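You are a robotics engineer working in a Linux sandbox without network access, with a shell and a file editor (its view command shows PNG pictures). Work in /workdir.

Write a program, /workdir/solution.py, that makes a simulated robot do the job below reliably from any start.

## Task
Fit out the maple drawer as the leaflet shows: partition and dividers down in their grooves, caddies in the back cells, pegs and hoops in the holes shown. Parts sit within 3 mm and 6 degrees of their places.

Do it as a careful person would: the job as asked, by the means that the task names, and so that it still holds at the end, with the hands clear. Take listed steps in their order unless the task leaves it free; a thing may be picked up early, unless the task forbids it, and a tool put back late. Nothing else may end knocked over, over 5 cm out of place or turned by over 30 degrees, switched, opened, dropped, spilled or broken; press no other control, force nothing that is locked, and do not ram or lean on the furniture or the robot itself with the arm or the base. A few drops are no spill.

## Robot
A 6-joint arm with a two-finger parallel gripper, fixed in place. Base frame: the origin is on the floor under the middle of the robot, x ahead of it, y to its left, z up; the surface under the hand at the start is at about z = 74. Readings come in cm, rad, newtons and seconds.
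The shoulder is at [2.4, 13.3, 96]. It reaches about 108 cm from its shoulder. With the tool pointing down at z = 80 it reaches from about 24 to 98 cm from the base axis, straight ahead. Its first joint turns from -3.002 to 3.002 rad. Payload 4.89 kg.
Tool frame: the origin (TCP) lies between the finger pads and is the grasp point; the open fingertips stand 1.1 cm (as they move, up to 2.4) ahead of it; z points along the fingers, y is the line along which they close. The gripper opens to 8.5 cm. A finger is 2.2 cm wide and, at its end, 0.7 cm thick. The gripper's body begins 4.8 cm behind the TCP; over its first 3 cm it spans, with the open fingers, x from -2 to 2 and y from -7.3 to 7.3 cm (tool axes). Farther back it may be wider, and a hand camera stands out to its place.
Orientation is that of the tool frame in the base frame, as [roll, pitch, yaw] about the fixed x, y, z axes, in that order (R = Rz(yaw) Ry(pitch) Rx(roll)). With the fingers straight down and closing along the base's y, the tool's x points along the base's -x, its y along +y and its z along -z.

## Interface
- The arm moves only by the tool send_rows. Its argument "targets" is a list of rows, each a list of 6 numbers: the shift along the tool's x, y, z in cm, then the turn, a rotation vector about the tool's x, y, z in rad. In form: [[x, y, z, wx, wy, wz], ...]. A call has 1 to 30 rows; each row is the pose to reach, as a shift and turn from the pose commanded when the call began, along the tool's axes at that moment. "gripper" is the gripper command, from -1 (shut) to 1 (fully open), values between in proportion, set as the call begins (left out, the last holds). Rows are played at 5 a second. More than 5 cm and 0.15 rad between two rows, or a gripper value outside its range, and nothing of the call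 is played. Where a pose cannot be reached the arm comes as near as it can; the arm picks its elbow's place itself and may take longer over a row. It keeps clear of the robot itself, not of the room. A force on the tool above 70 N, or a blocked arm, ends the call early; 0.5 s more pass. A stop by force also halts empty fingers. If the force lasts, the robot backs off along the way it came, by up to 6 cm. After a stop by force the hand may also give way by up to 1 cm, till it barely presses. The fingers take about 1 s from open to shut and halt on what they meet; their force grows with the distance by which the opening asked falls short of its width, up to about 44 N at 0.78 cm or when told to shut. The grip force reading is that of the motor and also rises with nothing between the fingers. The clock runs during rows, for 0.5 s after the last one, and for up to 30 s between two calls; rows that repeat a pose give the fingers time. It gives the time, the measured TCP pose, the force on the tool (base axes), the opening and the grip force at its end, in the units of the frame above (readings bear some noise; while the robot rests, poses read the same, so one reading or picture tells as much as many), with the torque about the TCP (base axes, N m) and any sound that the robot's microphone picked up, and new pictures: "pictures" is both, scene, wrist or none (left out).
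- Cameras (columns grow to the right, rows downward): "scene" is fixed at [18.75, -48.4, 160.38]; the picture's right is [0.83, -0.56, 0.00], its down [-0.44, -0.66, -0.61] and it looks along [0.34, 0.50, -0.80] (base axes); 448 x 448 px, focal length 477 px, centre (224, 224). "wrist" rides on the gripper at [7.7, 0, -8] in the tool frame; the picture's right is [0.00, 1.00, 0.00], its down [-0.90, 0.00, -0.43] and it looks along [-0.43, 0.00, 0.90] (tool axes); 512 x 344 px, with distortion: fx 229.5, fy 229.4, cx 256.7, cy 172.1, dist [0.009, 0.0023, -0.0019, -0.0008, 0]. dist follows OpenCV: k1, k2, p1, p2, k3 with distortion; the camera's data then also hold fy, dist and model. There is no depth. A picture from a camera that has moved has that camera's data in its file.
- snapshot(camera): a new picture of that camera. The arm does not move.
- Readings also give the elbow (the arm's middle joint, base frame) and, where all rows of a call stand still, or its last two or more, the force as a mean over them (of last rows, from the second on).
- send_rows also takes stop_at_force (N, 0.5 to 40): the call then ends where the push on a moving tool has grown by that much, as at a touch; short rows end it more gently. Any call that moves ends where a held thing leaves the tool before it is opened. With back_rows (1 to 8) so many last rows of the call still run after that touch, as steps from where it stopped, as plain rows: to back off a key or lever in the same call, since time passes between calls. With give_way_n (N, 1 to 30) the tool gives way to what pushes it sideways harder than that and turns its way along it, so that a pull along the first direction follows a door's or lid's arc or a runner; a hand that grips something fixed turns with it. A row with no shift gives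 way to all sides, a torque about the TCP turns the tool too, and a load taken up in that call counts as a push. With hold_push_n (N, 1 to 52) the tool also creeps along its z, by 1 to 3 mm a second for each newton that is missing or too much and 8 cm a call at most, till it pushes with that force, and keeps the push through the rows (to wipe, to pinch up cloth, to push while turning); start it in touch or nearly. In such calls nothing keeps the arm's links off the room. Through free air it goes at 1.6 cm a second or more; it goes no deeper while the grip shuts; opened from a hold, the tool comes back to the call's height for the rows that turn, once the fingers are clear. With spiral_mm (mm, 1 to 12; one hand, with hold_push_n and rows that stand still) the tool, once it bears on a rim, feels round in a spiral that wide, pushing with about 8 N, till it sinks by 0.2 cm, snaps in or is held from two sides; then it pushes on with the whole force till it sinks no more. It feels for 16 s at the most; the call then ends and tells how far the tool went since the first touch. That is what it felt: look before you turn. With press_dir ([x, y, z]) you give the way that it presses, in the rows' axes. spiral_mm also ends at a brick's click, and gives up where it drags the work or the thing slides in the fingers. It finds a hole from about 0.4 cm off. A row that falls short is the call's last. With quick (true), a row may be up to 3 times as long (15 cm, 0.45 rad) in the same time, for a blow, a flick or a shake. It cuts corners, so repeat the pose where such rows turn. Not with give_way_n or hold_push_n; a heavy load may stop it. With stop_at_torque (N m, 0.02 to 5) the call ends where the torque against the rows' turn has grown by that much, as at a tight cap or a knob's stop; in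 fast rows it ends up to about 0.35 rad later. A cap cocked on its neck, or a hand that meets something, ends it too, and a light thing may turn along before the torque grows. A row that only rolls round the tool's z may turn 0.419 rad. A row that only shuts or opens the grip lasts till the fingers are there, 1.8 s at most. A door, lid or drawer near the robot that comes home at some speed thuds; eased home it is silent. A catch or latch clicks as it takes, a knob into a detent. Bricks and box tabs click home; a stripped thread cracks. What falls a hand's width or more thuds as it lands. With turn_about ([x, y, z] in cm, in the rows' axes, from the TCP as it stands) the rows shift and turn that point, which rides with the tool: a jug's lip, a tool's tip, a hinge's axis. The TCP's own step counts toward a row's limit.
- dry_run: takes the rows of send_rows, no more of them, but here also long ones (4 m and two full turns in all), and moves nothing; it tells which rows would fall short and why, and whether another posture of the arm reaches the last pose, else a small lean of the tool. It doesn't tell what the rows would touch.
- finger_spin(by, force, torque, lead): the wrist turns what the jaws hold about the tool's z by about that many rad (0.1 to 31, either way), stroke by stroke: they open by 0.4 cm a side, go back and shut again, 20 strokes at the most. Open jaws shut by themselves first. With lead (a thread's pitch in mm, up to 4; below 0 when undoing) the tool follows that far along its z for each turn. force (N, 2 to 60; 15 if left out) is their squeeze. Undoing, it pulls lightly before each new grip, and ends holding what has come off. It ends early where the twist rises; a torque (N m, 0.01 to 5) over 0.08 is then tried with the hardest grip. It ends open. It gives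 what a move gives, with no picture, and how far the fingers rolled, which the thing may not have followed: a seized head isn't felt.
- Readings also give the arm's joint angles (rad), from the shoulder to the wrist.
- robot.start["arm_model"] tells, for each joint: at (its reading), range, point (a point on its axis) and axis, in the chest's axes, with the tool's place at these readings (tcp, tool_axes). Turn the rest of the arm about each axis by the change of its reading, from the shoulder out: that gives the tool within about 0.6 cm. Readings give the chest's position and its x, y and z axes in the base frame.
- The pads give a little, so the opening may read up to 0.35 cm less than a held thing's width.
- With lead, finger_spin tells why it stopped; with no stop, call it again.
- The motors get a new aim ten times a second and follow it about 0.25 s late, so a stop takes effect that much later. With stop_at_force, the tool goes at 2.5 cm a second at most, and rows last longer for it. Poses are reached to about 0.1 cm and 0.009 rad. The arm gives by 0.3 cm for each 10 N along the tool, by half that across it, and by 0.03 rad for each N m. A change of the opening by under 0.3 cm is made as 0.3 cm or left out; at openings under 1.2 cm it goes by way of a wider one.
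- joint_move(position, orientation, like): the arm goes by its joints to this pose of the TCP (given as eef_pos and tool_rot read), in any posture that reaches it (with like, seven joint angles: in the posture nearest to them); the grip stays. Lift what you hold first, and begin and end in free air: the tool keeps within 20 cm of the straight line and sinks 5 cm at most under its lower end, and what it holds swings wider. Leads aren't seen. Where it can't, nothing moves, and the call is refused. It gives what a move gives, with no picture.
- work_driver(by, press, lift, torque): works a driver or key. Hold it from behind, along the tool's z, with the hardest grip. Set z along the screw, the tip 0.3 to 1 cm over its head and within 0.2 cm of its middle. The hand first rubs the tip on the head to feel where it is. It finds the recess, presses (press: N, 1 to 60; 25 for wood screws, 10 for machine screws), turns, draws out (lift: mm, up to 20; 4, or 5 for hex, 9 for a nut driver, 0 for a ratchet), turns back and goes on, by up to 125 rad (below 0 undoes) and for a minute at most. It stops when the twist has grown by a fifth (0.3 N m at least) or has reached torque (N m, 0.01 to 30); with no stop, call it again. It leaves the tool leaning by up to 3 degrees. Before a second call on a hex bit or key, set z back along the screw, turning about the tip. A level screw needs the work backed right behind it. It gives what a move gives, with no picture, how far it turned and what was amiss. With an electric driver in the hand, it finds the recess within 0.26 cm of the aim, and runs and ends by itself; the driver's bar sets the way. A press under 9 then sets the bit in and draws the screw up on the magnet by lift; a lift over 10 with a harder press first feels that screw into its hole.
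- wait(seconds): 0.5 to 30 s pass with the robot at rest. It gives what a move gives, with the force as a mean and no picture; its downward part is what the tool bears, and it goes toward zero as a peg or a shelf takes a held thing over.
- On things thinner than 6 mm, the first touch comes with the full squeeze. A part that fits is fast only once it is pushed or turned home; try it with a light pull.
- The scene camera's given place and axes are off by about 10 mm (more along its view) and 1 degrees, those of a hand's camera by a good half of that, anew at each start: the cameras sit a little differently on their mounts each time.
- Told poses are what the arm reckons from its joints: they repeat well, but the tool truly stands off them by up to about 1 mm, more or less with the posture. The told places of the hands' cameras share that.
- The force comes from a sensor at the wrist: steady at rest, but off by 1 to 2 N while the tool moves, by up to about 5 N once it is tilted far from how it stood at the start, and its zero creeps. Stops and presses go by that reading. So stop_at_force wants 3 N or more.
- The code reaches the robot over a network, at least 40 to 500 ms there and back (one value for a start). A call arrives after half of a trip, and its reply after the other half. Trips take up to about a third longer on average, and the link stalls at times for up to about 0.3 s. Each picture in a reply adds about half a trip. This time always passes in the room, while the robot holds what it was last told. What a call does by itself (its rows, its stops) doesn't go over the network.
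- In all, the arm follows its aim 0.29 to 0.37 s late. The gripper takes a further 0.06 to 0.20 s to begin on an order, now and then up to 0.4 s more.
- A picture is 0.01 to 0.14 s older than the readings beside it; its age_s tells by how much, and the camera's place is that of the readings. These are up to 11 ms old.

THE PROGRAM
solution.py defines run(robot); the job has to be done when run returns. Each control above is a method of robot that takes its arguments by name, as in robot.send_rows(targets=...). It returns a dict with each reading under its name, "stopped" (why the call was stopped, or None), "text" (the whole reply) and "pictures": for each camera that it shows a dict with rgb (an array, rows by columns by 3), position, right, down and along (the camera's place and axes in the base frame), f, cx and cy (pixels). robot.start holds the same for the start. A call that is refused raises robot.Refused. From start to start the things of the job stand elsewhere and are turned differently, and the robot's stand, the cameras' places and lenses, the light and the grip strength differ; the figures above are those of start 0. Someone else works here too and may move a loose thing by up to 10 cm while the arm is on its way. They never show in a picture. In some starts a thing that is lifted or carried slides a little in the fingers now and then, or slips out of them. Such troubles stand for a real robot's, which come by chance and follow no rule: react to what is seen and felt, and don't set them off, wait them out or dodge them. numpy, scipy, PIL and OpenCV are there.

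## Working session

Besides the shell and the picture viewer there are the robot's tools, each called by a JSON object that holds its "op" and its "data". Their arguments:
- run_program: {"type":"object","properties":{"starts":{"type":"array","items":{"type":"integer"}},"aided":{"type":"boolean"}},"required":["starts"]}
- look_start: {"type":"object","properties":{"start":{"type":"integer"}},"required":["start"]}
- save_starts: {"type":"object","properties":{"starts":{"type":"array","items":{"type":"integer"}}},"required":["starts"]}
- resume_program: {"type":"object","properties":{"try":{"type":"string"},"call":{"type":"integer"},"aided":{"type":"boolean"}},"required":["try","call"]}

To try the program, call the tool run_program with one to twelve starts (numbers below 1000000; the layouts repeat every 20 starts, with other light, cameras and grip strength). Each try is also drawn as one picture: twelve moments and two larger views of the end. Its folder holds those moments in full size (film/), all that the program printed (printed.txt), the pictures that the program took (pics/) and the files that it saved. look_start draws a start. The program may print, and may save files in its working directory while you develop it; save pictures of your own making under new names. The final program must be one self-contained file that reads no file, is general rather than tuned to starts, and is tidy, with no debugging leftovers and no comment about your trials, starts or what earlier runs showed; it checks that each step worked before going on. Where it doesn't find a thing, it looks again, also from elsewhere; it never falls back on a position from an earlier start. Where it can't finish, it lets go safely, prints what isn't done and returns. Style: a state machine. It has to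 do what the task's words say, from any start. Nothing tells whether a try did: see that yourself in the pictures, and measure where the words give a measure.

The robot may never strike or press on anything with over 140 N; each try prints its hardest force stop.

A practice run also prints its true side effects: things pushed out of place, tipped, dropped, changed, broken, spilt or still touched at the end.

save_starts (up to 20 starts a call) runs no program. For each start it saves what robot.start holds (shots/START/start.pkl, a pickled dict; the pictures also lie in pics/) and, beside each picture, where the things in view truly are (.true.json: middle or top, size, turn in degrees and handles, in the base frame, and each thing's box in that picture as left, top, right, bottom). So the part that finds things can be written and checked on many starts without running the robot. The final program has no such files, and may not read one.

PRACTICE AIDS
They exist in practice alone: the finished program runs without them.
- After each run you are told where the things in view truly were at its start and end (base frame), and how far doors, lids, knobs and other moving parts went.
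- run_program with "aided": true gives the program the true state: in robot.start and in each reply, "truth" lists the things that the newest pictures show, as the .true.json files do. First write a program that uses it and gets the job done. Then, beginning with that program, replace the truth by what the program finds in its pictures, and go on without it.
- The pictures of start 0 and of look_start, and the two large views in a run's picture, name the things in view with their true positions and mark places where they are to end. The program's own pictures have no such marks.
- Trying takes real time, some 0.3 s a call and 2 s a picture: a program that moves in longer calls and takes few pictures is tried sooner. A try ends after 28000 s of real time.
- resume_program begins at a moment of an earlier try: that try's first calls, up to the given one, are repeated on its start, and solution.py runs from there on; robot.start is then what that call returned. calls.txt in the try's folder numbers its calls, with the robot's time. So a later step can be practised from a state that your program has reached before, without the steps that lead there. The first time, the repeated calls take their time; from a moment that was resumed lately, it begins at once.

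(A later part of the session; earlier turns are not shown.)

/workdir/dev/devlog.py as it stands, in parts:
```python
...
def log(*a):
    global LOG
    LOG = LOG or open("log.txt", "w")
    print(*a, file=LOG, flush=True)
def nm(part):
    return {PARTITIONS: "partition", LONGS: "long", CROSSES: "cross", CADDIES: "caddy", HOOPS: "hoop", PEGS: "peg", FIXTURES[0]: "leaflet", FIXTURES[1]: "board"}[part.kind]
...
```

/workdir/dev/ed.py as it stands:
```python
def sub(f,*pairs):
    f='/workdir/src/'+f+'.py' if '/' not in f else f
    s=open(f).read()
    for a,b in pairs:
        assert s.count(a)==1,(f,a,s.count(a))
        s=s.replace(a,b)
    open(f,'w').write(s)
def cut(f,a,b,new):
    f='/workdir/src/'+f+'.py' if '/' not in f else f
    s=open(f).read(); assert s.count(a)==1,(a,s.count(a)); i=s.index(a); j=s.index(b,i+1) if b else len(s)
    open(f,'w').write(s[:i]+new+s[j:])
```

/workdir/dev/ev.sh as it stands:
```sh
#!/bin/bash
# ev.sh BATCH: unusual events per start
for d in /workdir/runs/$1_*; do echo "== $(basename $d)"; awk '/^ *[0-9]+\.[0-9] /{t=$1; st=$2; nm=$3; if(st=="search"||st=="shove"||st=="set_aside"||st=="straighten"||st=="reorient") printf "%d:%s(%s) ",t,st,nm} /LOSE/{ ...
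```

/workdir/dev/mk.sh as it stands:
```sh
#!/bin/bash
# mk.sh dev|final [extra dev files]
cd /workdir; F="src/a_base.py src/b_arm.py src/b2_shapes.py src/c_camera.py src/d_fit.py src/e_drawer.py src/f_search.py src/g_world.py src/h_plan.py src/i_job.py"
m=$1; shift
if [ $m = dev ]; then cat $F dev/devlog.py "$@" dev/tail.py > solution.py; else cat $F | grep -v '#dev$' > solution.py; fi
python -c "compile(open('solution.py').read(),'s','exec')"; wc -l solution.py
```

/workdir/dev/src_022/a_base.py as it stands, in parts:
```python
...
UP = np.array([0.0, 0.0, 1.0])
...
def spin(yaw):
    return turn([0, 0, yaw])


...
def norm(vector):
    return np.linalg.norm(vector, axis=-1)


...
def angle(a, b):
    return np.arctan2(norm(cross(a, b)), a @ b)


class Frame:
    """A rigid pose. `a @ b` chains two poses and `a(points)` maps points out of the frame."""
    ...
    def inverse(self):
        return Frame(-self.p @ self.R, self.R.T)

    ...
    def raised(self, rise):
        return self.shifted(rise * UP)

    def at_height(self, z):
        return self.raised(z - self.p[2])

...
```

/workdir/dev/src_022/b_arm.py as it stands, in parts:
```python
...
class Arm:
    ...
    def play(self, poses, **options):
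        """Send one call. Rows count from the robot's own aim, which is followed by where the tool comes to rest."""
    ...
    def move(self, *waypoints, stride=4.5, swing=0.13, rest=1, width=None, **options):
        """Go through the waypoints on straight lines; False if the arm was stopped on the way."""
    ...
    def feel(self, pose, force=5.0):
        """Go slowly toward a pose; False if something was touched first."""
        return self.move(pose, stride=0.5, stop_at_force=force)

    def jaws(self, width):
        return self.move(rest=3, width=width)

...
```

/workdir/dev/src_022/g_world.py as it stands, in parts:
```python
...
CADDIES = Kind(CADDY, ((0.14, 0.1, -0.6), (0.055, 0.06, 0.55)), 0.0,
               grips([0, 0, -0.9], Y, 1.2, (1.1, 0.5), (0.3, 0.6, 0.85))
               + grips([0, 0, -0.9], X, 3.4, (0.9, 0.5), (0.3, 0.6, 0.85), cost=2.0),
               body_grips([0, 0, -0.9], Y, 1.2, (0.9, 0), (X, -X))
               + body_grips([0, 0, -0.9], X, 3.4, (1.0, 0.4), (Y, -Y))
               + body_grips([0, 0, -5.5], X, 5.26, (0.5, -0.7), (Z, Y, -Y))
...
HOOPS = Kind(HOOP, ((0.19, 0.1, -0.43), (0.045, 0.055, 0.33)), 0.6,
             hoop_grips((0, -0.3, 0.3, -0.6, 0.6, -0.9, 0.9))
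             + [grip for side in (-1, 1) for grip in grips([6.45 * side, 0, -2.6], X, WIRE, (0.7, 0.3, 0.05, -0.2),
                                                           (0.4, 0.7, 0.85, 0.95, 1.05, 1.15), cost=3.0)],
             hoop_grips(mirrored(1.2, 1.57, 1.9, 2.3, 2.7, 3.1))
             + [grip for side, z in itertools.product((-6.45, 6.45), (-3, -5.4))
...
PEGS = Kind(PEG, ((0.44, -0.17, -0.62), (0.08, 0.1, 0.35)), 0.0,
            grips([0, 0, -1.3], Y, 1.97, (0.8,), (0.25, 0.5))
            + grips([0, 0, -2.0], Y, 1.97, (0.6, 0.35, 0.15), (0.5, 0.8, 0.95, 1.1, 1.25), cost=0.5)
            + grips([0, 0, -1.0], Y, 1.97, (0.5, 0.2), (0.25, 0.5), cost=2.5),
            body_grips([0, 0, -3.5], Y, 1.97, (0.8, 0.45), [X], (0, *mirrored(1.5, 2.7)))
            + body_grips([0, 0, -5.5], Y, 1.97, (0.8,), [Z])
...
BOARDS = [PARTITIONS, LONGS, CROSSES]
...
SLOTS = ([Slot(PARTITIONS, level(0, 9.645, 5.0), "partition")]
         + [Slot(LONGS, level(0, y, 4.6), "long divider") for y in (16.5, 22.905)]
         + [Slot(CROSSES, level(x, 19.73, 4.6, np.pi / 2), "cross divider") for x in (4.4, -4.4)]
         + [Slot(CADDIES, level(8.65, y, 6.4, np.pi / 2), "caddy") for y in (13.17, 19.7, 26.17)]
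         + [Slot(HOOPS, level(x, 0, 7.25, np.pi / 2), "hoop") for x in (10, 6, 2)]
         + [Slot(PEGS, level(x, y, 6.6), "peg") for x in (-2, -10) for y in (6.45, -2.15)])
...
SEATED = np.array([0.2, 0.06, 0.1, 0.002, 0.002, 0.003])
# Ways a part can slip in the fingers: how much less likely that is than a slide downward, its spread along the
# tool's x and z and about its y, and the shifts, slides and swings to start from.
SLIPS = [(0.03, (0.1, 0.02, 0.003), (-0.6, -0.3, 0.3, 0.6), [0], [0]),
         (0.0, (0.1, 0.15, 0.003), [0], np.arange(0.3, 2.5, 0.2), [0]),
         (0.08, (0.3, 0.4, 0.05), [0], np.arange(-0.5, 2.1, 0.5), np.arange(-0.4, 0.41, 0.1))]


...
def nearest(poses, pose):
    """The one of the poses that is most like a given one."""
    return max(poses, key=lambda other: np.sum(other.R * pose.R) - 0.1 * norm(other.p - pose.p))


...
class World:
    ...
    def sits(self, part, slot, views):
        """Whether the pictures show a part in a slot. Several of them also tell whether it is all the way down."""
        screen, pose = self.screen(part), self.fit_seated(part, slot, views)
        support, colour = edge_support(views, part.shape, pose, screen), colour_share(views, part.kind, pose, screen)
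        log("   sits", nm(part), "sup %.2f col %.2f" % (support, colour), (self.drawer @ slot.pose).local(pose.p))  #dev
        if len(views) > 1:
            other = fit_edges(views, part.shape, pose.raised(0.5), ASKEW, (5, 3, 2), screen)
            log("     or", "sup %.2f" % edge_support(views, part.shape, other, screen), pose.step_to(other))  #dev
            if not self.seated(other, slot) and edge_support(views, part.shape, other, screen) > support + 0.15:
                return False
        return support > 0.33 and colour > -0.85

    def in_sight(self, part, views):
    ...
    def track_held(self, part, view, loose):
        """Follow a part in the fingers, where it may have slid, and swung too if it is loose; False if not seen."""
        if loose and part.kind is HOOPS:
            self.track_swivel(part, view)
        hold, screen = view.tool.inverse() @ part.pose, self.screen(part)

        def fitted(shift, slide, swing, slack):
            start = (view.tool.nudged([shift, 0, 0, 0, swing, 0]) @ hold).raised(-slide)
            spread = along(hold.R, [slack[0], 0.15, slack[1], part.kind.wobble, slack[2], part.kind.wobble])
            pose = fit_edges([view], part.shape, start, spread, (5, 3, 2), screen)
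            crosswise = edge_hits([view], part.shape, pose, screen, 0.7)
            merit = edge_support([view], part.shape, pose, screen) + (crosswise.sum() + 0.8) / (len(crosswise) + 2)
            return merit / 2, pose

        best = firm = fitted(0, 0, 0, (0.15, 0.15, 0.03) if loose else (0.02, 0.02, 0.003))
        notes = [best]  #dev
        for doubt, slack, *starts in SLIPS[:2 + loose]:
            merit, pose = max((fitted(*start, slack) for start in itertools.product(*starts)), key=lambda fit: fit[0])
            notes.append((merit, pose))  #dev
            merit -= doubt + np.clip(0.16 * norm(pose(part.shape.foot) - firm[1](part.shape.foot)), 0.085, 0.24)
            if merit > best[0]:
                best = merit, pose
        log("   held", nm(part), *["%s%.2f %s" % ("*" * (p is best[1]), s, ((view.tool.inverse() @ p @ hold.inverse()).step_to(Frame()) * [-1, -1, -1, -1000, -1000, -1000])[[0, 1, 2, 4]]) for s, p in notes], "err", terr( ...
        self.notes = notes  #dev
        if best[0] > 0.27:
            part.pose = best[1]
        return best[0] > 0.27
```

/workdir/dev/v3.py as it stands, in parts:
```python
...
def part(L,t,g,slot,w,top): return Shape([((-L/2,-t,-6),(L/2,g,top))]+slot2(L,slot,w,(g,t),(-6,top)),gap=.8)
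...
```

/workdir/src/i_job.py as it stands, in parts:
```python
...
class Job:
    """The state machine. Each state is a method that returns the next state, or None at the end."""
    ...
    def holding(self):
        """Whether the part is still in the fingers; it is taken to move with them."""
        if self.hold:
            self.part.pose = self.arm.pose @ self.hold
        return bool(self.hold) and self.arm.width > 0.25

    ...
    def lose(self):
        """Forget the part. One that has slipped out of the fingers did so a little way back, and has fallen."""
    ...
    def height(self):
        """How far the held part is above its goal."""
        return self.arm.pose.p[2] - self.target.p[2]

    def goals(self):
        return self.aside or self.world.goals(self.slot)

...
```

```bash
cd /workdir/dev; cat > exp4.py <<'EOF'


# ---- development only: compare ways of searching for a hole
ER = np.random.default_rng()
def shifted_target(self, base, dx, dy, dyaw):
    m = base @ self.hold
    return Frame(m.p + m.R @ [dx, dy, 0] * [1, 1, 0], spin(dyaw) @ m.R) @ self.hold.inverse()
def slow(self, z, force=3.5):
    return self.arm.move(self.arm.aim.at_height(z), stride=0.15, stop_at_force=force)
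def try_search(self, how, base):
    arm, kind, z0 = self.arm, self.part.kind, base.p[2]
    arm.move(arm.aim.at_height(z0 + kind.entry + 1.0), base.raised(kind.entry + 1.0), base.raised(kind.entry + 0.4), stride=1.0, rest=1)
    notes = []
    if slow(self, z0 + kind.entry - 0.55):
        how = "direct"
    else:
        touch = arm.pose.p[2]; notes.append("touch %.2f" % (touch - z0))
        if how == "peck":
            if kind in BOARDS: offs = [(0, y) for y in (0.08, -0.08, 0.16, -0.16, 0.24, -0.24, 0.12, -0.12)]
            else: offs = [(r * np.cos(a), r * np.sin(a)) for r, n in ((0.15, 6), (0.29, 12)) for a in np.arange(n) * 2 * np.pi / n]
            for k, (dx, dy) in enumerate(offs):
                over = shifted_target(self, base, dx, dy, 0).at_height(touch + 0.3)
                if arm.move(arm.aim.at_height(touch + 0.3), over, over.raised(-0.7), stride=0.15, stop_at_force=3.5) or arm.pose.p[2] < touch - 0.3: break
            notes.append("pecks %d" % (k + 1))
        else:
            for k, radius in enumerate((0.14, 0.22, 0.32)):
                if how == "spiral":
                    arm.play([arm.aim] * 10, hold_push_n=10, spiral_mm=3 + k, press_dir=list(-arm.aim.R[2]))
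                else:
                    middle = base.at_height(arm.pose.p[2] - 0.17)
                    twist = radius / (20 if kind is HOOPS else 60) * (kind is not PEGS)
                    arm.move(arm.aim.raised(-0.17), rest=0)
                    poses = [shifted_target(self, middle, radius * np.cos(p) * (kind not in BOARDS), radius * np.sin(p), twist * np.sin(2.5 * p)) for p in np.linspace(0, 3 * np.pi, 16)]
                    arm.play(poses + [middle], **({"stop_at_force": 6} if how == "wigstop" else {}))
                    notes.append("%s%.2f" % ("S" * arm.stopped, touch - arm.pose.p[2]))
                ok = arm.pose.p[2] < touch - 0.6 or slow(self, touch - 0.65, 5)
                notes.append("(%.2f)" % (touch - arm.pose.p[2]))
                if ok or kind in BOARDS and touch - arm.pose.p[2] > 0.4: break
    if arm.pose.p[2] < z0 + kind.entry - 0.5:
        arm.feel(arm.aim.at_height(z0 - 0.5), 5)
    return how, notes
_centre = Job.centre
def centre(self):
    arm, kind = self.arm, self.part.kind
    key = ("exp", SLOTS.index(self.slot))
    if self.aside or self.tries[key] or kind is CADDIES or angle(arm.aim.R[:, 2], -UP) > 0.3: return _centre(self)
    self.tries[key] = 1
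    hows = ["peck", "wiggle", "wigstop"] + ["spiral"] * (kind is PEGS)
    for how in ER.permutation(hows):
        true = arm.pose
        arm.jaws(arm.width + 0.8); arm.jaws(0)
        if arm.width < 0.3: return self.lose()
        self.hold = arm.pose.inverse() @ nearest(self.goals(), self.part.pose); self.target = true = Frame(arm.pose.p, arm.aim.R)
        size, a = ER.choice([0.14, 0.2, 0.27]), ER.uniform(0, 2 * np.pi)
        off = (0, size * 0.7 * np.sign(np.sin(a))) if kind in BOARDS else (size * np.cos(a), size * np.sin(a))
        yaw = ER.normal() * (0.0015 if kind in BOARDS else 0.005)
        t0 = arm.reply["clock"]
        did, notes = try_search(self, str(how), shifted_target(self, true, *off, yaw))
        log("   EXP", nm(self.part), did, "size %.2f yaw %.1f" % (size, yaw * 1e3), "height %.2f" % self.height(), "t %.0f" % (arm.reply["clock"] - t0), (arm.pose.p - true.p)[:2], *notes)
        if not self.holding(): return self.lose()
        if self.height() > 0.25:
            arm.move(arm.aim.at_height(true.p[2] + kind.entry + 3), stride=1.0, rest=2)
            self.loose = kind not in BOARDS
            return self.straighten if kind in BOARDS else self.align
    return _centre(self)
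Job.centre = centre
EOF
cat > e.py <<'EOF'
from ed import *
sub('g_world',("""            notes.append((merit, pose))  #dev
""","""            notes.append((merit, pose))  #dev
"""),
("""        for doubt, slack, *starts in SLIPS[:2 + loose]:
""","""        for doubt, least, slack, *starts in SLIPS[:2 + loose]:
"""),
("""            merit -= doubt + np.clip(0.16 * norm(pose(part.shape.foot) - firm[1](part.shape.foot)), 0.085, 0.24)
            if merit > best[0]:
""","""            way = norm(pose(part.shape.foot) - firm[1](part.shape.foot))
            merit -= doubt + np.clip(0.16 * way, 0.085, 0.24)
            if merit > best[0] and way > least:
"""),
("""# Ways a part can slip in the fingers: how much less likely that is than a slide downward, its spread along the
# tool's x and z and about its y, and the shifts, slides and swings to start from.
SLIPS = [(0.03, (0.1, 0.02, 0.003), (-0.6, -0.3, 0.3, 0.6), [0], [0]),
         (0.0, (0.1, 0.15, 0.003), [0], np.arange(0.3, 2.5, 0.2), [0]),
         (0.08, (0.3, 0.4, 0.05), [0], np.arange(-0.5, 2.1, 0.5), np.arange(-0.4, 0.41, 0.1))]
""","""# Ways a part can slip in the fingers: how much less likely that is than a slide downward, how far it goes at least,
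# its spread along the tool's x and z and about its y, and the shifts, slides and swings to start from.
SLIPS = [(0.03, 0.0, (0.1, 0.02, 0.003), (-0.6, -0.3, 0.3, 0.6), [0], [0]),
         (0.0, 0.3, (0.02, 0.15, 0.003), [0], np.arange(0.3, 2.5, 0.2), [0]),
         (0.08, 0.0, (0.3, 0.4, 0.05), [0], np.arange(-0.5, 2.1, 0.5), np.arange(-0.4, 0.41, 0.1))]
"""),
("""        return support > 0.33 and colour > -0.85
""","""        return support > 0.33 and colour > -0.85 and (part.kind not in (HOOPS, PEGS) or support + 0.2 * colour > 0.42)
"""))
EOF
python e.py; echo "DROP_SETS = []
ONLY = [0,1,3,8,9,10,11,12,13,14]" > set_x.py; cd ..; dev/mk.sh dev dev/set_x.py dev/drop.py dev/exp4.py
```

```text
2290 solution.py
```

```bash
cd /workdir/dev; cp src_022/g_world.py ../src/g_world.py; cat > e.py <<'EOF'
from ed import *
sub('g_world',("(0.0, (0.1, 0.15, 0.003), [0], np.arange(0.3, 2.5, 0.2), [0])","(0.0, (0.005, 0.15, 0.003), [0], np.arange(0.3, 2.5, 0.2), [0])"),
("""        return support > 0.33 and colour > -0.85
""","""        return support > 0.33 and colour > -0.85 and (part.kind not in (HOOPS, PEGS) or support + 0.2 * colour > 0.42)
"""))
EOF
python e.py; cd ..; dev/mk.sh dev dev/set_x.py dev/drop.py dev/exp4.py
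```

```text
2289 solution.py
```

{"op": "run_program", "data": {"starts": [162,163,164,165,166,167,168,169], "aided": false}}

```text
start 162: the program ran to its end; ended at 1104 s after 519 calls; force stops 0; side effects: none; picture: runs/023_start162/film.png
truly, at the start (base frame, cm): maple drawer box middle [60.3, 9.6, 78.3], turned -90.0 degrees; grooved partition middle [62.5, 36.1, 77.8], turned 0.0 degrees; long divider middle [62.5, 40.3, 77.6], turned 0.0 degrees; cross divider middle [62.5, 48.7, 77.6], turned 0.0 degrees; long divider middle [62.5, 44.5, 77.6], turned 0.0 degrees; cross divider middle [62.5, 52.9, 77.6], turned 0.0 degrees; plate peg middle [42.7, -15.8, 77.7], turned 75.0 degrees; plate peg middle [46.9, -29.3, 77.7], turned -120.0 degrees; plate peg middle [76.2, -39.3, 77.7], turned -167.0 degrees; plate peg middle [87.6, -21.6, 77.7], turned -166.0 degrees; lid hoop middle [66.0, -24.0, 79.1], turned -90.0 degrees; lid hoop middle [71.0, -24.0, 79.1], turned -90.0 degrees; lid hoop middle [76.0, -24.0, 79.1], turned -90.0 degrees; lift-out caddy middle [51.1, -18.1, 77.7], turned 68.0 degrees; lift-out caddy middle [65.8, -42.2, 77.7], turned -3.0 degrees; lift-out caddy middle [51.1, -40.8, 77.7], turned -3.0 degrees
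truly, at the end (base frame, cm): maple drawer box middle [60.3, 9.6, 78.3], turned -90.0 degrees; grooved partition middle [62.2, 9.2, 78.2], turned 0.0 degrees; long divider middle [62.2, 16.1, 78.0], turned 0.0 degrees; cross divider middle [66.6, 19.3, 78.0], turned -90.0 degrees; long divider middle [62.5, 44.5, 77.6], turned 0.0 degrees; cross divider middle [62.5, 52.9, 77.6], turned 0.0 degrees; plate peg middle [60.2, 6.0, 79.0], turned 44.0 degrees; plate peg middle [60.2, -2.6, 79.0], turned -41.0 degrees; plate peg middle [52.3, -2.7, 79.0], turned -147.0 degrees; plate peg middle [52.2, 5.9, 79.0], turned -146.0 degrees; lid hoop middle [68.3, -0.4, 79.8], turned -90.0 degrees; lid hoop middle [72.2, -0.4, 79.8], turned -90.0 degrees; lid hoop middle [64.3, -0.5, 79.8], turned -90.0 degrees; lift-out caddy middle [51.1, -18.1, 77.7], turned 68.0 degrees; lift-out caddy middle [65.8, -42.2, 77.7], turned -3.0 degrees; lift-out caddy middle [51.1, -40.8, 77.7], turned -3.0 degrees
All parts sit in their places.

start 163: the program ran to its end; ended at 3038 s after 1212 calls; force stops 0; side effects: none; picture: runs/023_start163/film.png
truly, at the start (base frame, cm): maple drawer box middle [54.6, 9.4, 78.3], turned -90.0 degrees; grooved partition middle [57.5, 36.1, 77.8], turned 0.0 degrees; long divider middle [57.5, 40.3, 77.6], turned 0.0 degrees; cross divider middle [57.5, 48.7, 77.6], turned 0.0 degrees; long divider middle [57.5, 44.5, 77.6], turned 0.0 degrees; cross divider middle [57.5, 52.9, 77.6], turned 0.0 degrees; plate peg middle [78.1, -9.4, 77.7], turned 46.0 degrees; plate peg middle [50.9, -36.0, 77.7], turned 10.0 degrees; plate peg middle [40.2, -35.4, 77.7], turned 47.0 degrees; plate peg middle [74.4, -4.7,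 77.7], turned -41.0 degrees; lid hoop middle [61.0, -24.0, 79.1], turned -90.0 degrees; lid hoop middle [66.0, -24.0, 79.1], turned -90.0 degrees; lid hoop middle [71.0, -24.0, 79.1], turned -90.0 degrees; lift-out caddy middle [47.5, -17.3, 77.7], turned -82.0 degrees; lift-out caddy middle [44.9, -26.8, 77.7], turned -168.0 degrees; lift-out caddy middle [68.6, -39.6, 77.7], turned -142.0 degrees
truly, at the end (base frame, cm): maple drawer box middle [54.6, 9.3, 78.3], turned -90.0 degrees; grooved partition middle [56.7, 8.9, 78.2], turned 0.0 degrees; long divider middle [59.2, 14.5, 79.1], turned -5.0 degrees; cross divider middle [74.2, 8.3, 75.7], turned -95.0 degrees; long divider middle [57.5, 44.5, 77.6], turned 0.0 degrees; cross divider middle [57.5, 52.9, 77.6], turned 0.0 degrees; plate peg middle [46.6, 5.7, 79.0], turned -125.0 degrees; plate peg middle [54.5, 5.7, 79.0], turned 34.0 degrees; plate peg middle [54.6, -2.9, 79.0], turned 57.0 degrees; lid hoop middle [62.6, -0.6, 79.8], turned -90.0 degrees; lid hoop middle [58.6, -0.7, 79.8], turned -90.0 degrees; lid hoop middle [66.6, -0.7, 79.8], turned 90.0 degrees; lift-out caddy middle [47.5, -17.3, 77.7], turned -82.0 degrees; lift-out caddy middle [44.9, -26.8, 77.7], turned -168.0 degrees; lift-out caddy middle [68.6, -39.6, 77.7], turned -142.0 degrees; leaflet middle [91.4, 16.7, 87.3], turned -90.0 degrees
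Stopped: could not straighten the cross divider. Not in place: 1 x cross divider, 3 x hoop, 4 x peg
skipped 3
Stopped: could not find a long divider that can be taken. Not in place: 1 x long divider, 2 x hoop, 4 x peg
skipped 1
Stopped: could not find a hoop that can be taken. Not in place: 2 x hoop, 4 x peg
skipped 8
Stopped: could not find a peg that can be taken. Not in place: 1 x peg
skipped 14
All parts sit in their places.

start 164: the program ran to its end; ended at 1636 s after 653 calls; force stops 0; side effects: none; picture: runs/023_start164/film.png
truly, at the start (base frame, cm): maple drawer box middle [71.6, 5.0, 78.3], turned -90.0 degrees; grooved partition middle [72.5, 31.1, 77.8], turned 0.0 degrees; long divider middle [72.5, 35.3, 77.6], turned 0.0 degrees; cross divider middle [72.5, 43.7, 77.6], turned 0.0 degrees; long divider middle [72.5, 39.5, 77.6], turned 0.0 degrees; cross divider middle [72.5, 47.9, 77.6], turned 0.0 degrees; plate peg middle [99.4, -26.5, 77.7], turned 162.0 degrees; plate peg middle [63.9, -46.9, 77.7], turned 26.0 degrees; plate peg middle [56.8, -32.6, 77.7], turned -89.0 degrees; plate peg middle [67.2, -19.5, 77.7], turned 139.0 degrees; lid hoop middle [76.0, -29.0, 79.1], turned -90.0 degrees; lid hoop middle [81.0, -29.0, 79.1], turned -90.0 degrees; lid hoop middle [86.0, -29.0, 79.1], turned -90.0 degrees; lift-out caddy middle [58.5, -24.2, 77.7], turned 103.0 degrees; lift-out caddy middle [82.9, -47.2, 77.7], turned -110.0 degrees; lift-out caddy middle [60.9, -39.6, 77.7], turned 52.0 degrees
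truly, at the end (base frame, cm): maple drawer box middle [71.5, 5.3, 78.3], turned -90.0 degrees; grooved partition middle [73.5, 4.9, 78.2], turned 0.0 degrees; long divider middle [73.5, 11.7, 78.0], turned 0.0 degrees; cross divider middle [77.9, 14.9, 78.0], turned 90.0 degrees; long divider middle [72.5, 39.5, 77.6], turned 0.0 degrees; cross divider middle [72.5, 47.9, 77.6], turned 0.0 degrees; plate peg middle [71.5, -6.9, 79.0], turned 179.0 degrees; plate peg middle [63.4, 1.7, 79.0], turned 56.0 degrees; plate peg middle [71.4, 1.7, 79.0], turned -140.0 degrees; plate peg middle [63.5, -7.0, 79.0], turned 119.0 degrees; lid hoop middle [75.4, -4.8, 79.8], turned -90.0 degrees; lid hoop middle [83.4, -4.8, 79.8], turned -90.0 degrees; lid hoop middle [79.5, -4.8, 79.8], turned -90.0 degrees; lift-out caddy middle [58.5, -24.2, 77.7], turned 103.0 degrees; lift-out caddy middle [82.9, -47.2, 77.7], turned -110.0 degrees; lift-out caddy middle [60.9, -39.6, 77.7], turned 52.0 degrees
All parts sit in their places.

start 165: the program ran to its end; ended at 896 s after 466 calls; force stops 0; side effects: none; picture: runs/023_start165/film.png
truly, at the start (base frame, cm): maple drawer box middle [65.6, 20.3, 78.3], turned -92.0 degrees; grooved partition middle [67.5, 46.1, 77.8], turned 0.0 degrees; long divider middle [67.5, 50.3, 77.6], turned 0.0 degrees; cross divider middle [67.5, 58.7, 77.6], turned 0.0 degrees; long divider middle [67.5, 54.5, 77.6], turned 0.0 degrees; cross divider middle [67.5, 62.9, 77.6], turned 0.0 degrees; plate peg middle [49.2, -13.6, 77.7], turned 124.0 degrees; plate peg middle [86.4, -16.0, 77.7], turned 6.0 degrees; plate peg middle [71.2, -28.6, 77.7], turned 96.0 degrees; plate peg middle [72.5, -35.3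, 77.7], turned -17.0 degrees; lid hoop middle [71.0, -14.0, 79.1], turned -90.0 degrees; lid hoop middle [76.0, -14.0, 79.1], turned -90.0 degrees; lid hoop middle [81.0, -14.0, 79.1], turned -90.0 degrees; lift-out caddy middle [53.0, -6.4, 77.7], turned -96.0 degrees; lift-out caddy middle [57.0, -18.3, 77.7], turned -101.0 degrees; lift-out caddy middle [53.3, -35.1, 77.7], turned 23.0 degrees
truly, at the end (base frame, cm): maple drawer box middle [65.5, 20.3, 78.3], turned -92.0 degrees; grooved partition middle [67.4, 19.8, 78.2], turned -2.0 degrees; long divider middle [67.7, 26.7, 78.0], turned -2.0 degrees; cross divider middle [72.2, 29.8, 78.0], turned -92.0 degrees; long divider middle [67.5, 54.5, 77.6], turned 0.0 degrees; cross divider middle [67.5, 62.9, 77.6], turned 0.0 degrees; plate peg middle [65.3, 16.8, 79.0], turned 55.0 degrees; plate peg middle [65.0, 8.1, 79.0], turned 77.0 degrees; plate peg middle [57.3, 17.0, 79.0], turned 122.0 degrees; plate peg middle [57.0, 8.4, 79.0], turned 8.0 degrees; lid hoop middle [73.1, 10.0, 79.8], turned -92.0 degrees; lid hoop middle [77.1, 9.9, 79.8], turned -92.0 degrees; lid hoop middle [69.1, 10.1, 79.8], turned -92.0 degrees; lift-out caddy middle [53.0, -6.4, 77.7], turned -96.0 degrees; lift-out caddy middle [57.0, -18.3, 77.7], turned -101.0 degrees; lift-out caddy middle [53.3, -35.1, 77.7], turned 23.0 degrees
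All parts sit in their places.

start 166: the program ran to its end; ended at 1434 s after 657 calls; force stops 0; side effects: none; picture: runs/023_start166/film.png
truly, at the start (base frame, cm): maple drawer box middle [59.4, 9.5, 78.3], turned -90.0 degrees; grooved partition middle [57.5, 36.1, 77.8], turned 0.0 degrees; long divider middle [57.5, 40.3, 77.6], turned 0.0 degrees; cross divider middle [57.5, 48.7, 77.6], turned 0.0 degrees; long divider middle [57.5, 44.5, 77.6], turned 0.0 degrees; cross divider middle [57.5, 52.9, 77.6], turned 0.0 degrees; plate peg middle [78.8, -14.7, 77.7], turned -10.0 degrees; plate peg middle [38.1, -23.6, 77.7], turned -32.0 degrees; plate peg middle [39.8, -38.7, 77.7], turned -52.0 degrees; plate peg middle [83.1, -16.1, 77.7], turned 91.0 degrees; lid hoop middle [61.0, -24.0, 79.1], turned -90.0 degrees; lid hoop middle [66.0, -24.0, 79.1], turned -90.0 degrees; lid hoop middle [71.0, -24.0, 79.1], turned -90.0 degrees; lift-out caddy middle [45.0, -17.2, 77.7], turned -79.0 degrees; lift-out caddy middle [46.7, -26.7, 77.7], turned -74.0 degrees; lift-out caddy middle [47.1, -38.6, 77.7], turned 158.0 degrees
truly, at the end (base frame, cm): maple drawer box middle [59.4, 9.5, 78.3], turned -90.0 degrees; grooved partition middle [61.2, 9.0, 78.2], turned 0.0 degrees; long divider middle [61.3, 15.9, 78.0], turned 0.0 degrees; cross divider middle [65.7, 19.1, 78.0], turned -91.0 degrees; long divider middle [57.5, 44.5, 77.6], turned 0.0 degrees; cross divider middle [57.5, 52.9, 77.6], turned 0.0 degrees; plate peg middle [59.3, 5.9, 79.0], turned -73.0 degrees; plate peg middle [51.3, 6.0, 79.0], turned 7.0 degrees; plate peg middle [51.0, -2.7, 80.0], turned 57.0 degrees; plate peg middle [59.2, -2.7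, 79.0], turned 149.0 degrees; lid hoop middle [63.2, -0.6, 79.8], turned -90.0 degrees; lid hoop middle [67.2, -0.6, 79.8], turned -91.0 degrees; lid hoop middle [71.2, -0.7, 79.8], turned -90.0 degrees; lift-out caddy middle [45.0, -17.2, 77.7], turned -79.0 degrees; lift-out caddy middle [46.7, -26.7, 77.7], turned -74.0 degrees; lift-out caddy middle [47.1, -38.6, 77.7], turned 158.0 degrees
All parts sit in their places.

start 167: the program ran to its end; ended at 1522 s after 746 calls; force stops 0; side effects: none; picture: runs/023_start167/film.png
truly, at the start (base frame, cm): maple drawer box middle [61.6, 10.0, 78.3], turned -90.0 degrees; grooved partition middle [62.5, 36.1, 77.8], turned 0.0 degrees; long divider middle [62.5, 40.3, 77.6], turned 0.0 degrees; cross divider middle [62.5, 48.7, 77.6], turned 0.0 degrees; long divider middle [62.5, 44.5, 77.6], turned 0.0 degrees; cross divider middle [62.5, 52.9, 77.6], turned 0.0 degrees; plate peg middle [71.6, -35.2, 77.7], turned -167.0 degrees; plate peg middle [88.3, -21.4, 77.7], turned -12.0 degrees; plate peg middle [82.2, -5.9, 77.7], turned -56.0 degrees; plate peg middle [81.6, -10.8, 77.7], turned 127.0 degrees; lid hoop middle [66.0, -24.0, 79.1], turned -90.0 degrees; lid hoop middle [71.0, -24.0, 79.1], turned -90.0 degrees; lid hoop middle [76.0, -24.0, 79.1], turned -90.0 degrees; lift-out caddy middle [49.6, -18.3, 77.7], turned -34.0 degrees; lift-out caddy middle [65.1, -43.2, 77.7], turned -88.0 degrees; lift-out caddy middle [47.4, -34.5, 77.7], turned 80.0 degrees
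truly, at the end (base frame, cm): maple drawer box middle [61.6, 10.0, 78.3], turned -90.0 degrees; grooved partition middle [63.7, 9.6, 78.2], turned 0.0 degrees; long divider middle [63.4, 16.4, 78.0], turned 180.0 degrees; cross divider middle [77.0, 10.0, 84.2], turned -91.0 degrees; long divider middle [62.5, 44.5, 77.6], turned 0.0 degrees; cross divider middle [62.5, 52.9, 77.6], turned 0.0 degrees; plate peg middle [53.5, -2.1, 79.0], turned -146.0 degrees; plate peg middle [53.5, 6.4, 79.0], turned 5.0 degrees; plate peg middle [61.5, 6.4, 79.0], turned -80.0 degrees; plate peg middle [61.5, -2.2, 79.0], turned 155.0 degrees; lid hoop middle [69.5, 0.0, 79.8], turned -90.0 degrees; lid hoop middle [73.5, -0.1, 79.8], turned -90.0 degrees; lid hoop middle [65.5, 0.0, 79.8], turned -90.0 degrees; lift-out caddy middle [49.6, -18.3, 77.7], turned -34.0 degrees; lift-out caddy middle [65.1, -43.2, 77.7], turned -88.0 degrees; lift-out caddy middle [47.4, -34.5, 77.7], turned 80.0 degrees
Stopped: could not straighten the cross divider. Not in place: 1 x cross divider, 3 x hoop, 4 x peg
skipped 3
All parts sit in their places.

start 168: the program ran to its end; ended at 2444 s after 1195 calls; force stops 0; side effects: dr cross0 on the floor; picture: runs/023_start168/film.png
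truly, at the start (base frame, cm): maple drawer box middle [72.3, 5.0, 78.3], turned 90.0 degrees; grooved partition middle [72.5, 31.1, 77.8], turned 0.0 degrees; long divider middle [72.5, 35.3, 77.6], turned 0.0 degrees; cross divider middle [72.5, 43.7, 77.6], turned 0.0 degrees; long divider middle [72.5, 39.5, 77.6], turned 0.0 degrees; cross divider middle [72.5, 47.9, 77.6], turned 0.0 degrees; plate peg middle [79.2, -43.1, 77.7], turned -72.0 degrees; plate peg middle [92.2, -41.9, 77.7], turned -155.0 degrees; plate peg middle [97.2, -13.5, 77.7], turned -136.0 degrees; plate peg middle [67.8, -45.1, 77.7], turned 171.0 degrees; lid hoop middle [76.0, -29.0, 79.1], turned -90.0 degrees; lid hoop middle [81.0, -29.0, 79.1], turned -90.0 degrees; lid hoop middle [86.0, -29.0, 79.1], turned -90.0 degrees; lift-out caddy middle [59.2, -20.9, 77.7], turned -91.0 degrees; lift-out caddy middle [61.4, -30.3, 77.7], turned 89.0 degrees; lift-out caddy middle [60.8, -38.2, 77.7], turned -92.0 degrees
truly, at the end (base frame, cm): maple drawer box middle [72.3, 5.1, 78.3], turned 90.0 degrees; grooved partition middle [70.4, 5.5, 78.2], turned -180.0 degrees; long divider middle [70.4, 24.9, 84.2], turned 0.0 degrees; cross divider middle [18.9, 19.8, 3.7], turned 28.0 degrees; long divider middle [72.5, 39.5, 77.6], turned 0.0 degrees; cross divider middle [72.6, 47.9, 77.6], turned 0.0 degrees; plate peg middle [72.3, 17.3, 79.0], turned -56.0 degrees; plate peg middle [80.3, 8.8, 79.0], turned -62.0 degrees; plate peg middle [72.4, 8.7, 79.0], turned -86.0 degrees; plate peg middle [80.3, 17.4, 79.0], turned -153.0 degrees; lid hoop middle [57.8, 54.4, 74.7], turned 85.0 degrees; lid hoop middle [68.3, 15.2, 79.8], turned -90.0 degrees; lid hoop middle [64.3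, 15.1, 79.8], turned -89.0 degrees; lift-out caddy middle [59.2, -20.9, 77.7], turned -91.0 degrees; lift-out caddy middle [61.4, -30.3, 77.7], turned 89.0 degrees; lift-out caddy middle [60.8, -38.2, 77.7], turned -92.0 degrees
Stopped: could not straighten the long divider. Not in place: 1 x long divider, 1 x cross divider, 3 x hoop, 4 x peg
skipped 1
Stopped: could not straighten the cross divider. Not in place: 1 x cross divider, 3 x hoop, 4 x peg
skipped 3
Stopped: could not get the hoop down into its place. Not in place: 1 x partition, 3 x hoop, 4 x peg
skipped 8
All parts sit in their places.

start 169: the program ran to its end; ended at 845 s after 425 calls; force stops 0; side effects: none; picture: runs/023_start169/film.png
truly, at the start (base frame, cm): maple drawer box middle [60.6, 9.6, 78.3], turned -90.0 degrees; grooved partition middle [62.5, 36.1, 77.8], turned 0.0 degrees; long divider middle [62.5, 40.3, 77.6], turned 0.0 degrees; cross divider middle [62.5, 48.7, 77.6], turned 0.0 degrees; long divider middle [62.5, 44.5, 77.6], turned 0.0 degrees; cross divider middle [62.5, 52.9, 77.6], turned 0.0 degrees; plate peg middle [83.7, -7.1, 77.7], turned 104.0 degrees; plate peg middle [63.4, -41.3, 77.7], turned -73.0 degrees; plate peg middle [58.2, -39.3, 77.7], turned -67.0 degrees; plate peg middle [74.0, -38.5, 75.0], turned -179.0 degrees; lid hoop middle [66.0, -24.0, 79.1], turned -90.0 degrees; lid hoop middle [71.0, -24.0, 79.1], turned -90.0 degrees; lid hoop middle [76.0, -24.0, 79.1], turned -90.0 degrees; lift-out caddy middle [50.2, -16.5, 77.7], turned -90.0 degrees; lift-out caddy middle [47.9, -29.5, 77.7], turned -61.0 degrees; lift-out caddy middle [49.0, -39.1, 77.7], turned -72.0 degrees
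truly, at the end (base frame, cm): maple drawer box middle [60.5, 9.6, 78.3], turned -90.0 degrees; grooved partition middle [62.5, 9.2, 78.2], turned 0.0 degrees; long divider middle [62.5, 16.0, 78.0], turned 0.0 degrees; cross divider middle [66.9, 19.2, 78.0], turned -90.0 degrees; long divider middle [62.5, 44.5, 77.6], turned 0.0 degrees; cross divider middle [62.5, 52.9, 77.6], turned 0.0 degrees; plate peg middle [60.4, 5.9, 79.0], turned 149.0 degrees; plate peg middle [52.4, 6.0, 79.0], turned -39.0 degrees; plate peg middle [60.3, -2.6, 79.0], turned -49.0 degrees; plate peg middle [52.4, -2.6, 79.0], turned 26.0 degrees; lid hoop middle [68.3, -0.5, 79.8], turned -90.0 degrees; lid hoop middle [72.4, -0.6, 79.8], turned -91.0 degrees; lid hoop middle [64.3, -0.5, 79.8], turned -90.0 degrees; lift-out caddy middle [50.2, -16.5, 77.7], turned -90.0 degrees; lift-out caddy middle [47.9, -29.5, 77.7], turned -61.0 degrees; lift-out caddy middle [49.0, -39.1, 77.7], turned -72.0 degrees
All parts sit in their places.
```

```bash
cd /workdir; dev/ev.sh 023; grep -h EXP runs/023_*/log.txt | sed 's/  */ /g' | grep -v direct | sort -k2,3 | cut -c5-130 > dev/o.txt; wc -l dev/o.txt; grep -h EXP runs/023_*/log.txt | awk '{k=$2" "$3; n[k]++; if($9<0.25) ok[k]++; t[k]+=$11} END{for(k in n) print k, ok[k]+0"/"n[k], t[k]/n[k]}' | sort
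```

```text
== 023_start162
135:straighten(partition) 350:straighten(cross) 
== 023_start163
119:straighten(partition) 187:straighten(long) 241:straighten(cross) 264:straighten(cross) 287:straighten(cross) 299:set_aside(cross) 369:straighten(cross) 392:straighten(cross) 415:straighten(cross) 427:set_aside(cross) [LOSE in carry slip] 470:search(cross) 521:straighten(cross) 543:straighten(cross) 566:straighten(cross) 579:set_aside(cross) 650:straighten(cross) GIVEUP 721:reorient(hoop) [LOSE in release] 764:search(hoop) [LOSE in carry slip] 911:search(hoop) [LOSE in carry slip] 980:search(hoop) [LOSE in grasp] 1041:search(hoop) 1060:search(hoop) 1100:search(hoop) [LOSE in release] 1208:search(hoop) 1228:search(long) 1257:shove(long) [LOSE in shove] 1292:search(long) [LOSE in grasp] 1339:search(long) [LOSE in grasp] 1386:search(long) [LOSE in grasp] 1432:search(long) 1454:shove(long) [LOSE in shove] 1489:search(long) 1510:shove(long) [LOSE in shove] 1544:search(long) 1566:shove(long) [LOSE in shove] 1592:search(long) 1611:search(long) GIVEUP 1628:search(hoop) 1648:search(hoop) 1730:reorient(hoop) [LOSE in approach] 1850:search(hoop) 1907:set_aside(hoop) 1990:reorient(hoop) [LOSE in carry slip] 2024:search(hoop) [LOSE in approach] 2096:search(hoop) [LOSE in approach] 2144:search(hoop) GIVEUP 2146:search(hoop) [LOSE in carry slip] 2192:search(hoop) 2557:set_aside(peg) [LOSE in grasp] 2669:search(peg) 2688:search(peg) 2713:search(peg) 2756:search(peg) 2792:search(peg) [LOSE in grasp] 2869:search(peg) [LOSE in approach] 2934:search(peg) 2953:search(peg) 2988:search(peg) GIVEUP 
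== 023_start164
134:straighten(partition) 258:straighten(long) [LOSE in carry slip] 320:search(cross) [LOSE in centre] 855:search(peg) [LOSE in approach] 1022:search(peg) 1043:search(hoop) 1127:set_aside(peg) 
== 023_start165
134:straighten(partition) 202:straighten(long) 294:straighten(cross) 
== 023_start166
114:straighten(partition) 202:straighten(long) 225:straighten(long) 1137:set_aside(peg) 1292:set_aside(peg) 
== 023_start167
138:straighten(partition) 247:straighten(long) 317:straighten(cross) 340:straighten(cross) 365:straighten(cross) 377:set_aside(cross) 442:straighten(cross) 472:straighten(cross) 495:straighten(cross) 508:set_aside(cross) 579:straighten(cross) 602:straighten(cross) 628:straighten(cross) 640:set_aside(cross) 711:straighten(cross) GIVEUP 1316:shove(long) [LOSE in shove] 1349:search(long) 1407:set_aside(long) 
== 023_start168
133:straighten(partition) 207:straighten(long) 237:straighten(long) 262:straighten(long) 273:set_aside(long) 339:straighten(long) 364:straighten(long) 389:straighten(long) 399:set_aside(long) 464:straighten(long) 489:straighten(long) 514:straighten(long) 525:set_aside(long) 589:straighten(long) GIVEUP 628:straighten(cross) 651:straighten(cross) 674:straighten(cross) 687:set_aside(cross) 762:straighten(cross) 786:straighten(cross) 809:straighten(cross) 821:set_aside(cross) 891:straighten(cross) 914:straighten(cross) 936:straighten(cross) 948:set_aside(cross) [LOSE in carry slip] 998:search(cross) 1055:straighten(cross) GIVEUP [LOSE in centre] 1119:search(hoop) GIVEUP [LOSE in centre] 1802:search(peg) 1928:set_aside(peg) [LOSE in release] 2323:search(peg) 
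== 023_start169
124:straighten(partition) 213:straighten(long) [LOSE in centre] 568:search(hoop) 
110 dev/o.txt
cross direct 7/7 9.14286
cross peck 2/3 19.3333
cross wiggle 1/2 23
cross wigstop 2/2 22
hoop direct 1/3 5.33333
hoop peck 0/12 28
hoop wiggle 9/13 18
hoop wigstop 10/15 17.0667
long direct 2/3 9
long peck 1/2 13
long wiggle 0/3 27.3333
long wigstop 3/4 15.5
partition direct 2/4 8
partition peck 0/3 12.3333
partition wiggle 0/2 14.5
partition wigstop 0/1 13
peg direct 2/2 6.5
peg peck 0/15 31.8
peg spiral 12/14 20.6429
peg wiggle 4/10 16.7
peg wigstop 7/9 14.5556
```

```bash
cd /workdir; cut -c1-125 dev/o.txt | grep "peck" | awk 'NR%2==0' | head -18; grep "hoop wig\|peg wig\|peg spiral" dev/o.txt | awk '$8>0.25' | cut -c1-140;  grep "^ *\(cross\|long\|partition\) wig" dev/o.txt
```

```text
 cross peck size 0.27 yaw -0.2 height 5.71 t 22 [-0.03 -0.02] touch 6.13 pecks 6
 hoop peck size 0.14 yaw -1.4 height 0.57 t 10 [0.03 0.07] touch 0.96 pecks 2
 hoop peck size 0.14 yaw 0.3 height 0.46 t 34 [-0.06 -0.12] touch 0.83 pecks 13
 hoop peck size 0.20 yaw -0.2 height 0.56 t 53 [-0.13 0.03] touch 1.00 pecks 16
 hoop peck size 0.20 yaw -8.1 height 0.96 t 46 [0.28 0.08] touch 0.95 pecks 18
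 hoop peck size 0.27 yaw -2.3 height 0.61 t 21 [0.11 0.02] touch 0.96 pecks 7
 hoop peck size 0.27 yaw 2.3 height 0.62 t 10 [ 0.06 -0.08] touch 0.98 pecks 2
 long peck size 0.14 yaw 2.3 height 5.71 t 12 [-0.03 0.04] touch 6.09 pecks 3
 partition peck size 0.20 yaw 1.3 height 5.62 t 13 [-0.03 0.02] touch 5.99 pecks 3
 partition peck size 0.27 yaw -2.1 height 5.60 t 11 [0.02 0.07] touch 6.03 pecks 2
 peg peck size 0.20 yaw -9.3 height 0.93 t 53 [-0.39 -0.28] touch 0.96 pecks 18
 peg peck size 0.20 yaw 1.9 height 0.62 t 17 [ 0.09 -0.03] touch 1.01 pecks 5
 peg peck size 0.20 yaw 3.7 height 0.64 t 45 [0.08 0.08] touch 1.00 pecks 15
 peg peck size 0.27 yaw -7.4 height 0.85 t 52 [0.11 0.03] touch 1.00 pecks 18
 peg peck size 0.27 yaw 0.4 height 0.58 t 57 [0.06 0.1 ] touch 0.98 pecks 18
 peg peck size 0.27 yaw 3.5 height 0.56 t 17 [0.1 0.07] touch 0.99 pecks 5
 peg peck size 0.27 yaw 4.3 height 0.55 t 22 [ 0.04 -0.06] touch 0.92 pecks 8
 hoop wiggle size 0.14 yaw 10.6 height 1.19 t 22 [0.04 0.12] touch 1.84 -0.18 (-0.51) S-0.51 (-0.51) -0.35 (0.65)
 hoop wiggle size 0.14 yaw 5.2 height 2.05 t 24 [-0.1 0.1] touch 2.06 0.02 (0.01) 0.01 (0.01) 0.01 (0.01)
 hoop wiggle size 0.27 yaw -2.4 height 0.40 t 18 [0.2 0.26] touch 0.97 0.04 (0.06) 0.21 (0.57)
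 hoop wiggle size 0.27 yaw 5.8 height 0.92 t 24 [-0.23 0.01] touch 0.99 0.00 (0.00) 0.02 (0.02) 0.07 (0.07)
 hoop wigstop size 0.14 yaw -7.4 height 1.46 t 20 [0.12 0. ] touch 1.60 0.06 (0.07) 0.11 (0.12) S0.13 (0.14)
 hoop wigstop size 0.14 yaw 6.1 height 0.82 t 23 [ 0.15 -0.17] touch 0.97 0.04 (0.07) S0.05 (0.12) S0.10 (0.15)
 hoop wigstop size 0.27 yaw 0.8 height 0.27 t 19 [-0.04 0.33] touch 1.02 S0.07 (0.02) 0.21 (0.70)
 hoop wigstop size 0.27 yaw 10.8 height 0.47 t 19 [ 0.02 -0.12] touch 1.00 0.02 (0.02) S0.06 (0.08) S0.17 (0.53)
 hoop wigstop size 0.27 yaw 8.2 height 0.58 t 24 [-0.16 -0.4 ] touch 1.02 0.04 (0.09) S0.05 (0.15) 0.34 (0.44)
 peg spiral size 0.27 yaw -1.2 height 0.46 t 60 [ 0.49 -0.78] touch 0.99 (0.18) (0.31) (0.53)
 peg spiral size 0.27 yaw -7.6 height 0.35 t 60 [ 0.1 -0.36] touch 0.96 (0.14) (0.31) (0.57)
 peg wiggle size 0.14 yaw -1.0 height 0.52 t 12 [-0.08 0.16] touch 1.13 0.18 (0.61)
 peg wiggle size 0.20 yaw 8.1 height 0.41 t 11 [-0.19 -0.14] touch 0.94 0.19 (0.53)
 peg wiggle size 0.27 yaw -0.1 height 0.42 t 18 [0.02 0.15] touch 0.98 0.00 (0.00) 0.19 (0.56)
 peg wiggle size 0.27 yaw -0.3 height 0.40 t 17 [-0.11 -0.19] touch 0.98 0.11 (0.15) 0.26 (0.58)
 peg wiggle size 0.27 yaw 1.3 height 0.95 t 25 [-0.24 -0.02] touch 1.00 0.01 (0.01) 0.00 (0.01) 0.03 (0.05)
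 peg wiggle size 0.27 yaw 6.2 height 0.47 t 25 [0.17 0.17] touch 0.98 -0.01 (-0.01) 0.08 (0.10) 0.28 (0.51)
 peg wigstop size 0.20 yaw -0.3 height 0.40 t 10 [ 0.16 -0.13] touch 0.99 0.22 (0.59)
 peg wigstop size 0.20 yaw -10.3 height 0.99 t 23 [ 0.13 -0.17] touch 1.21 0.02 (0.02) 0.10 (0.10) 0.22 (0.22)
 cross wiggle size 0.14 yaw 1.6 height 0.00 t 18 [0.1 0.01] touch 5.92 0.17 (0.60)
 cross wiggle size 0.27 yaw -1.1 height 5.44 t 28 [0.14 0.05] touch 6.05 0.07 (0.07) 0.08 (0.10) 0.30 (0.52)
 cross wigstop size 0.20 yaw -0.1 height 0.00 t 16 [0.12 0. ] touch 5.90 0.09 (0.58)
 cross wigstop size 0.27 yaw 0.6 height 0.00 t 28 [0.01 0.03] touch 6.03 S0.00 (0.02) S0.01 (0.09) S0.27 (0.55)
 long wiggle size 0.20 yaw 2.3 height 5.69 t 25 [-0.01 0.11] touch 6.16 0.13 (0.18) 0.29 (0.34) 0.42 (0.47)
 long wiggle size 0.27 yaw 0.1 height 3.17 t 28 [ 0.02 -0.08] touch 6.09 0.02 (0.04) -0.01 (0.01) 0.15 (0.50)
 long wiggle size 0.27 yaw 1.8 height 5.60 t 29 [-0.02 0.11] touch 6.05 0.02 (0.04) 0.13 (0.37) 0.42 (0.45)
 long wigstop size 0.14 yaw 0.5 height -0.03 t 16 [-0.02 -0.05] touch 5.94 0.11 (0.57)
 long wigstop size 0.20 yaw 3.3 height -0.02 t 15 [ 0.02 -0.04] touch 5.94 0.03 (0.44)
 long wigstop size 0.27 yaw -3.5 height 2.62 t 12 [-0.06 0.08] touch 5.97 S0.06 (0.68)
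 long wigstop size 0.27 yaw 2.8 height 0.00 t 19 [0.02 0.08] touch 6.04 S-0.03 (0.06) S0.23 (0.66)
 partition wiggle size 0.14 yaw 1.4 height 2.93 t 14 [ 0.07 -0.03] touch 6.00 0.17 (0.58)
 partition wiggle size 0.20 yaw -1.3 height 1.20 t 15 [-0.02 0.03] touch 6.07 0.11 (0.68)
 partition wigstop size 0.27 yaw 0.5 height 3.27 t 13 [-0.01 -0.05] touch 6.07 S0.00 (0.60)
```

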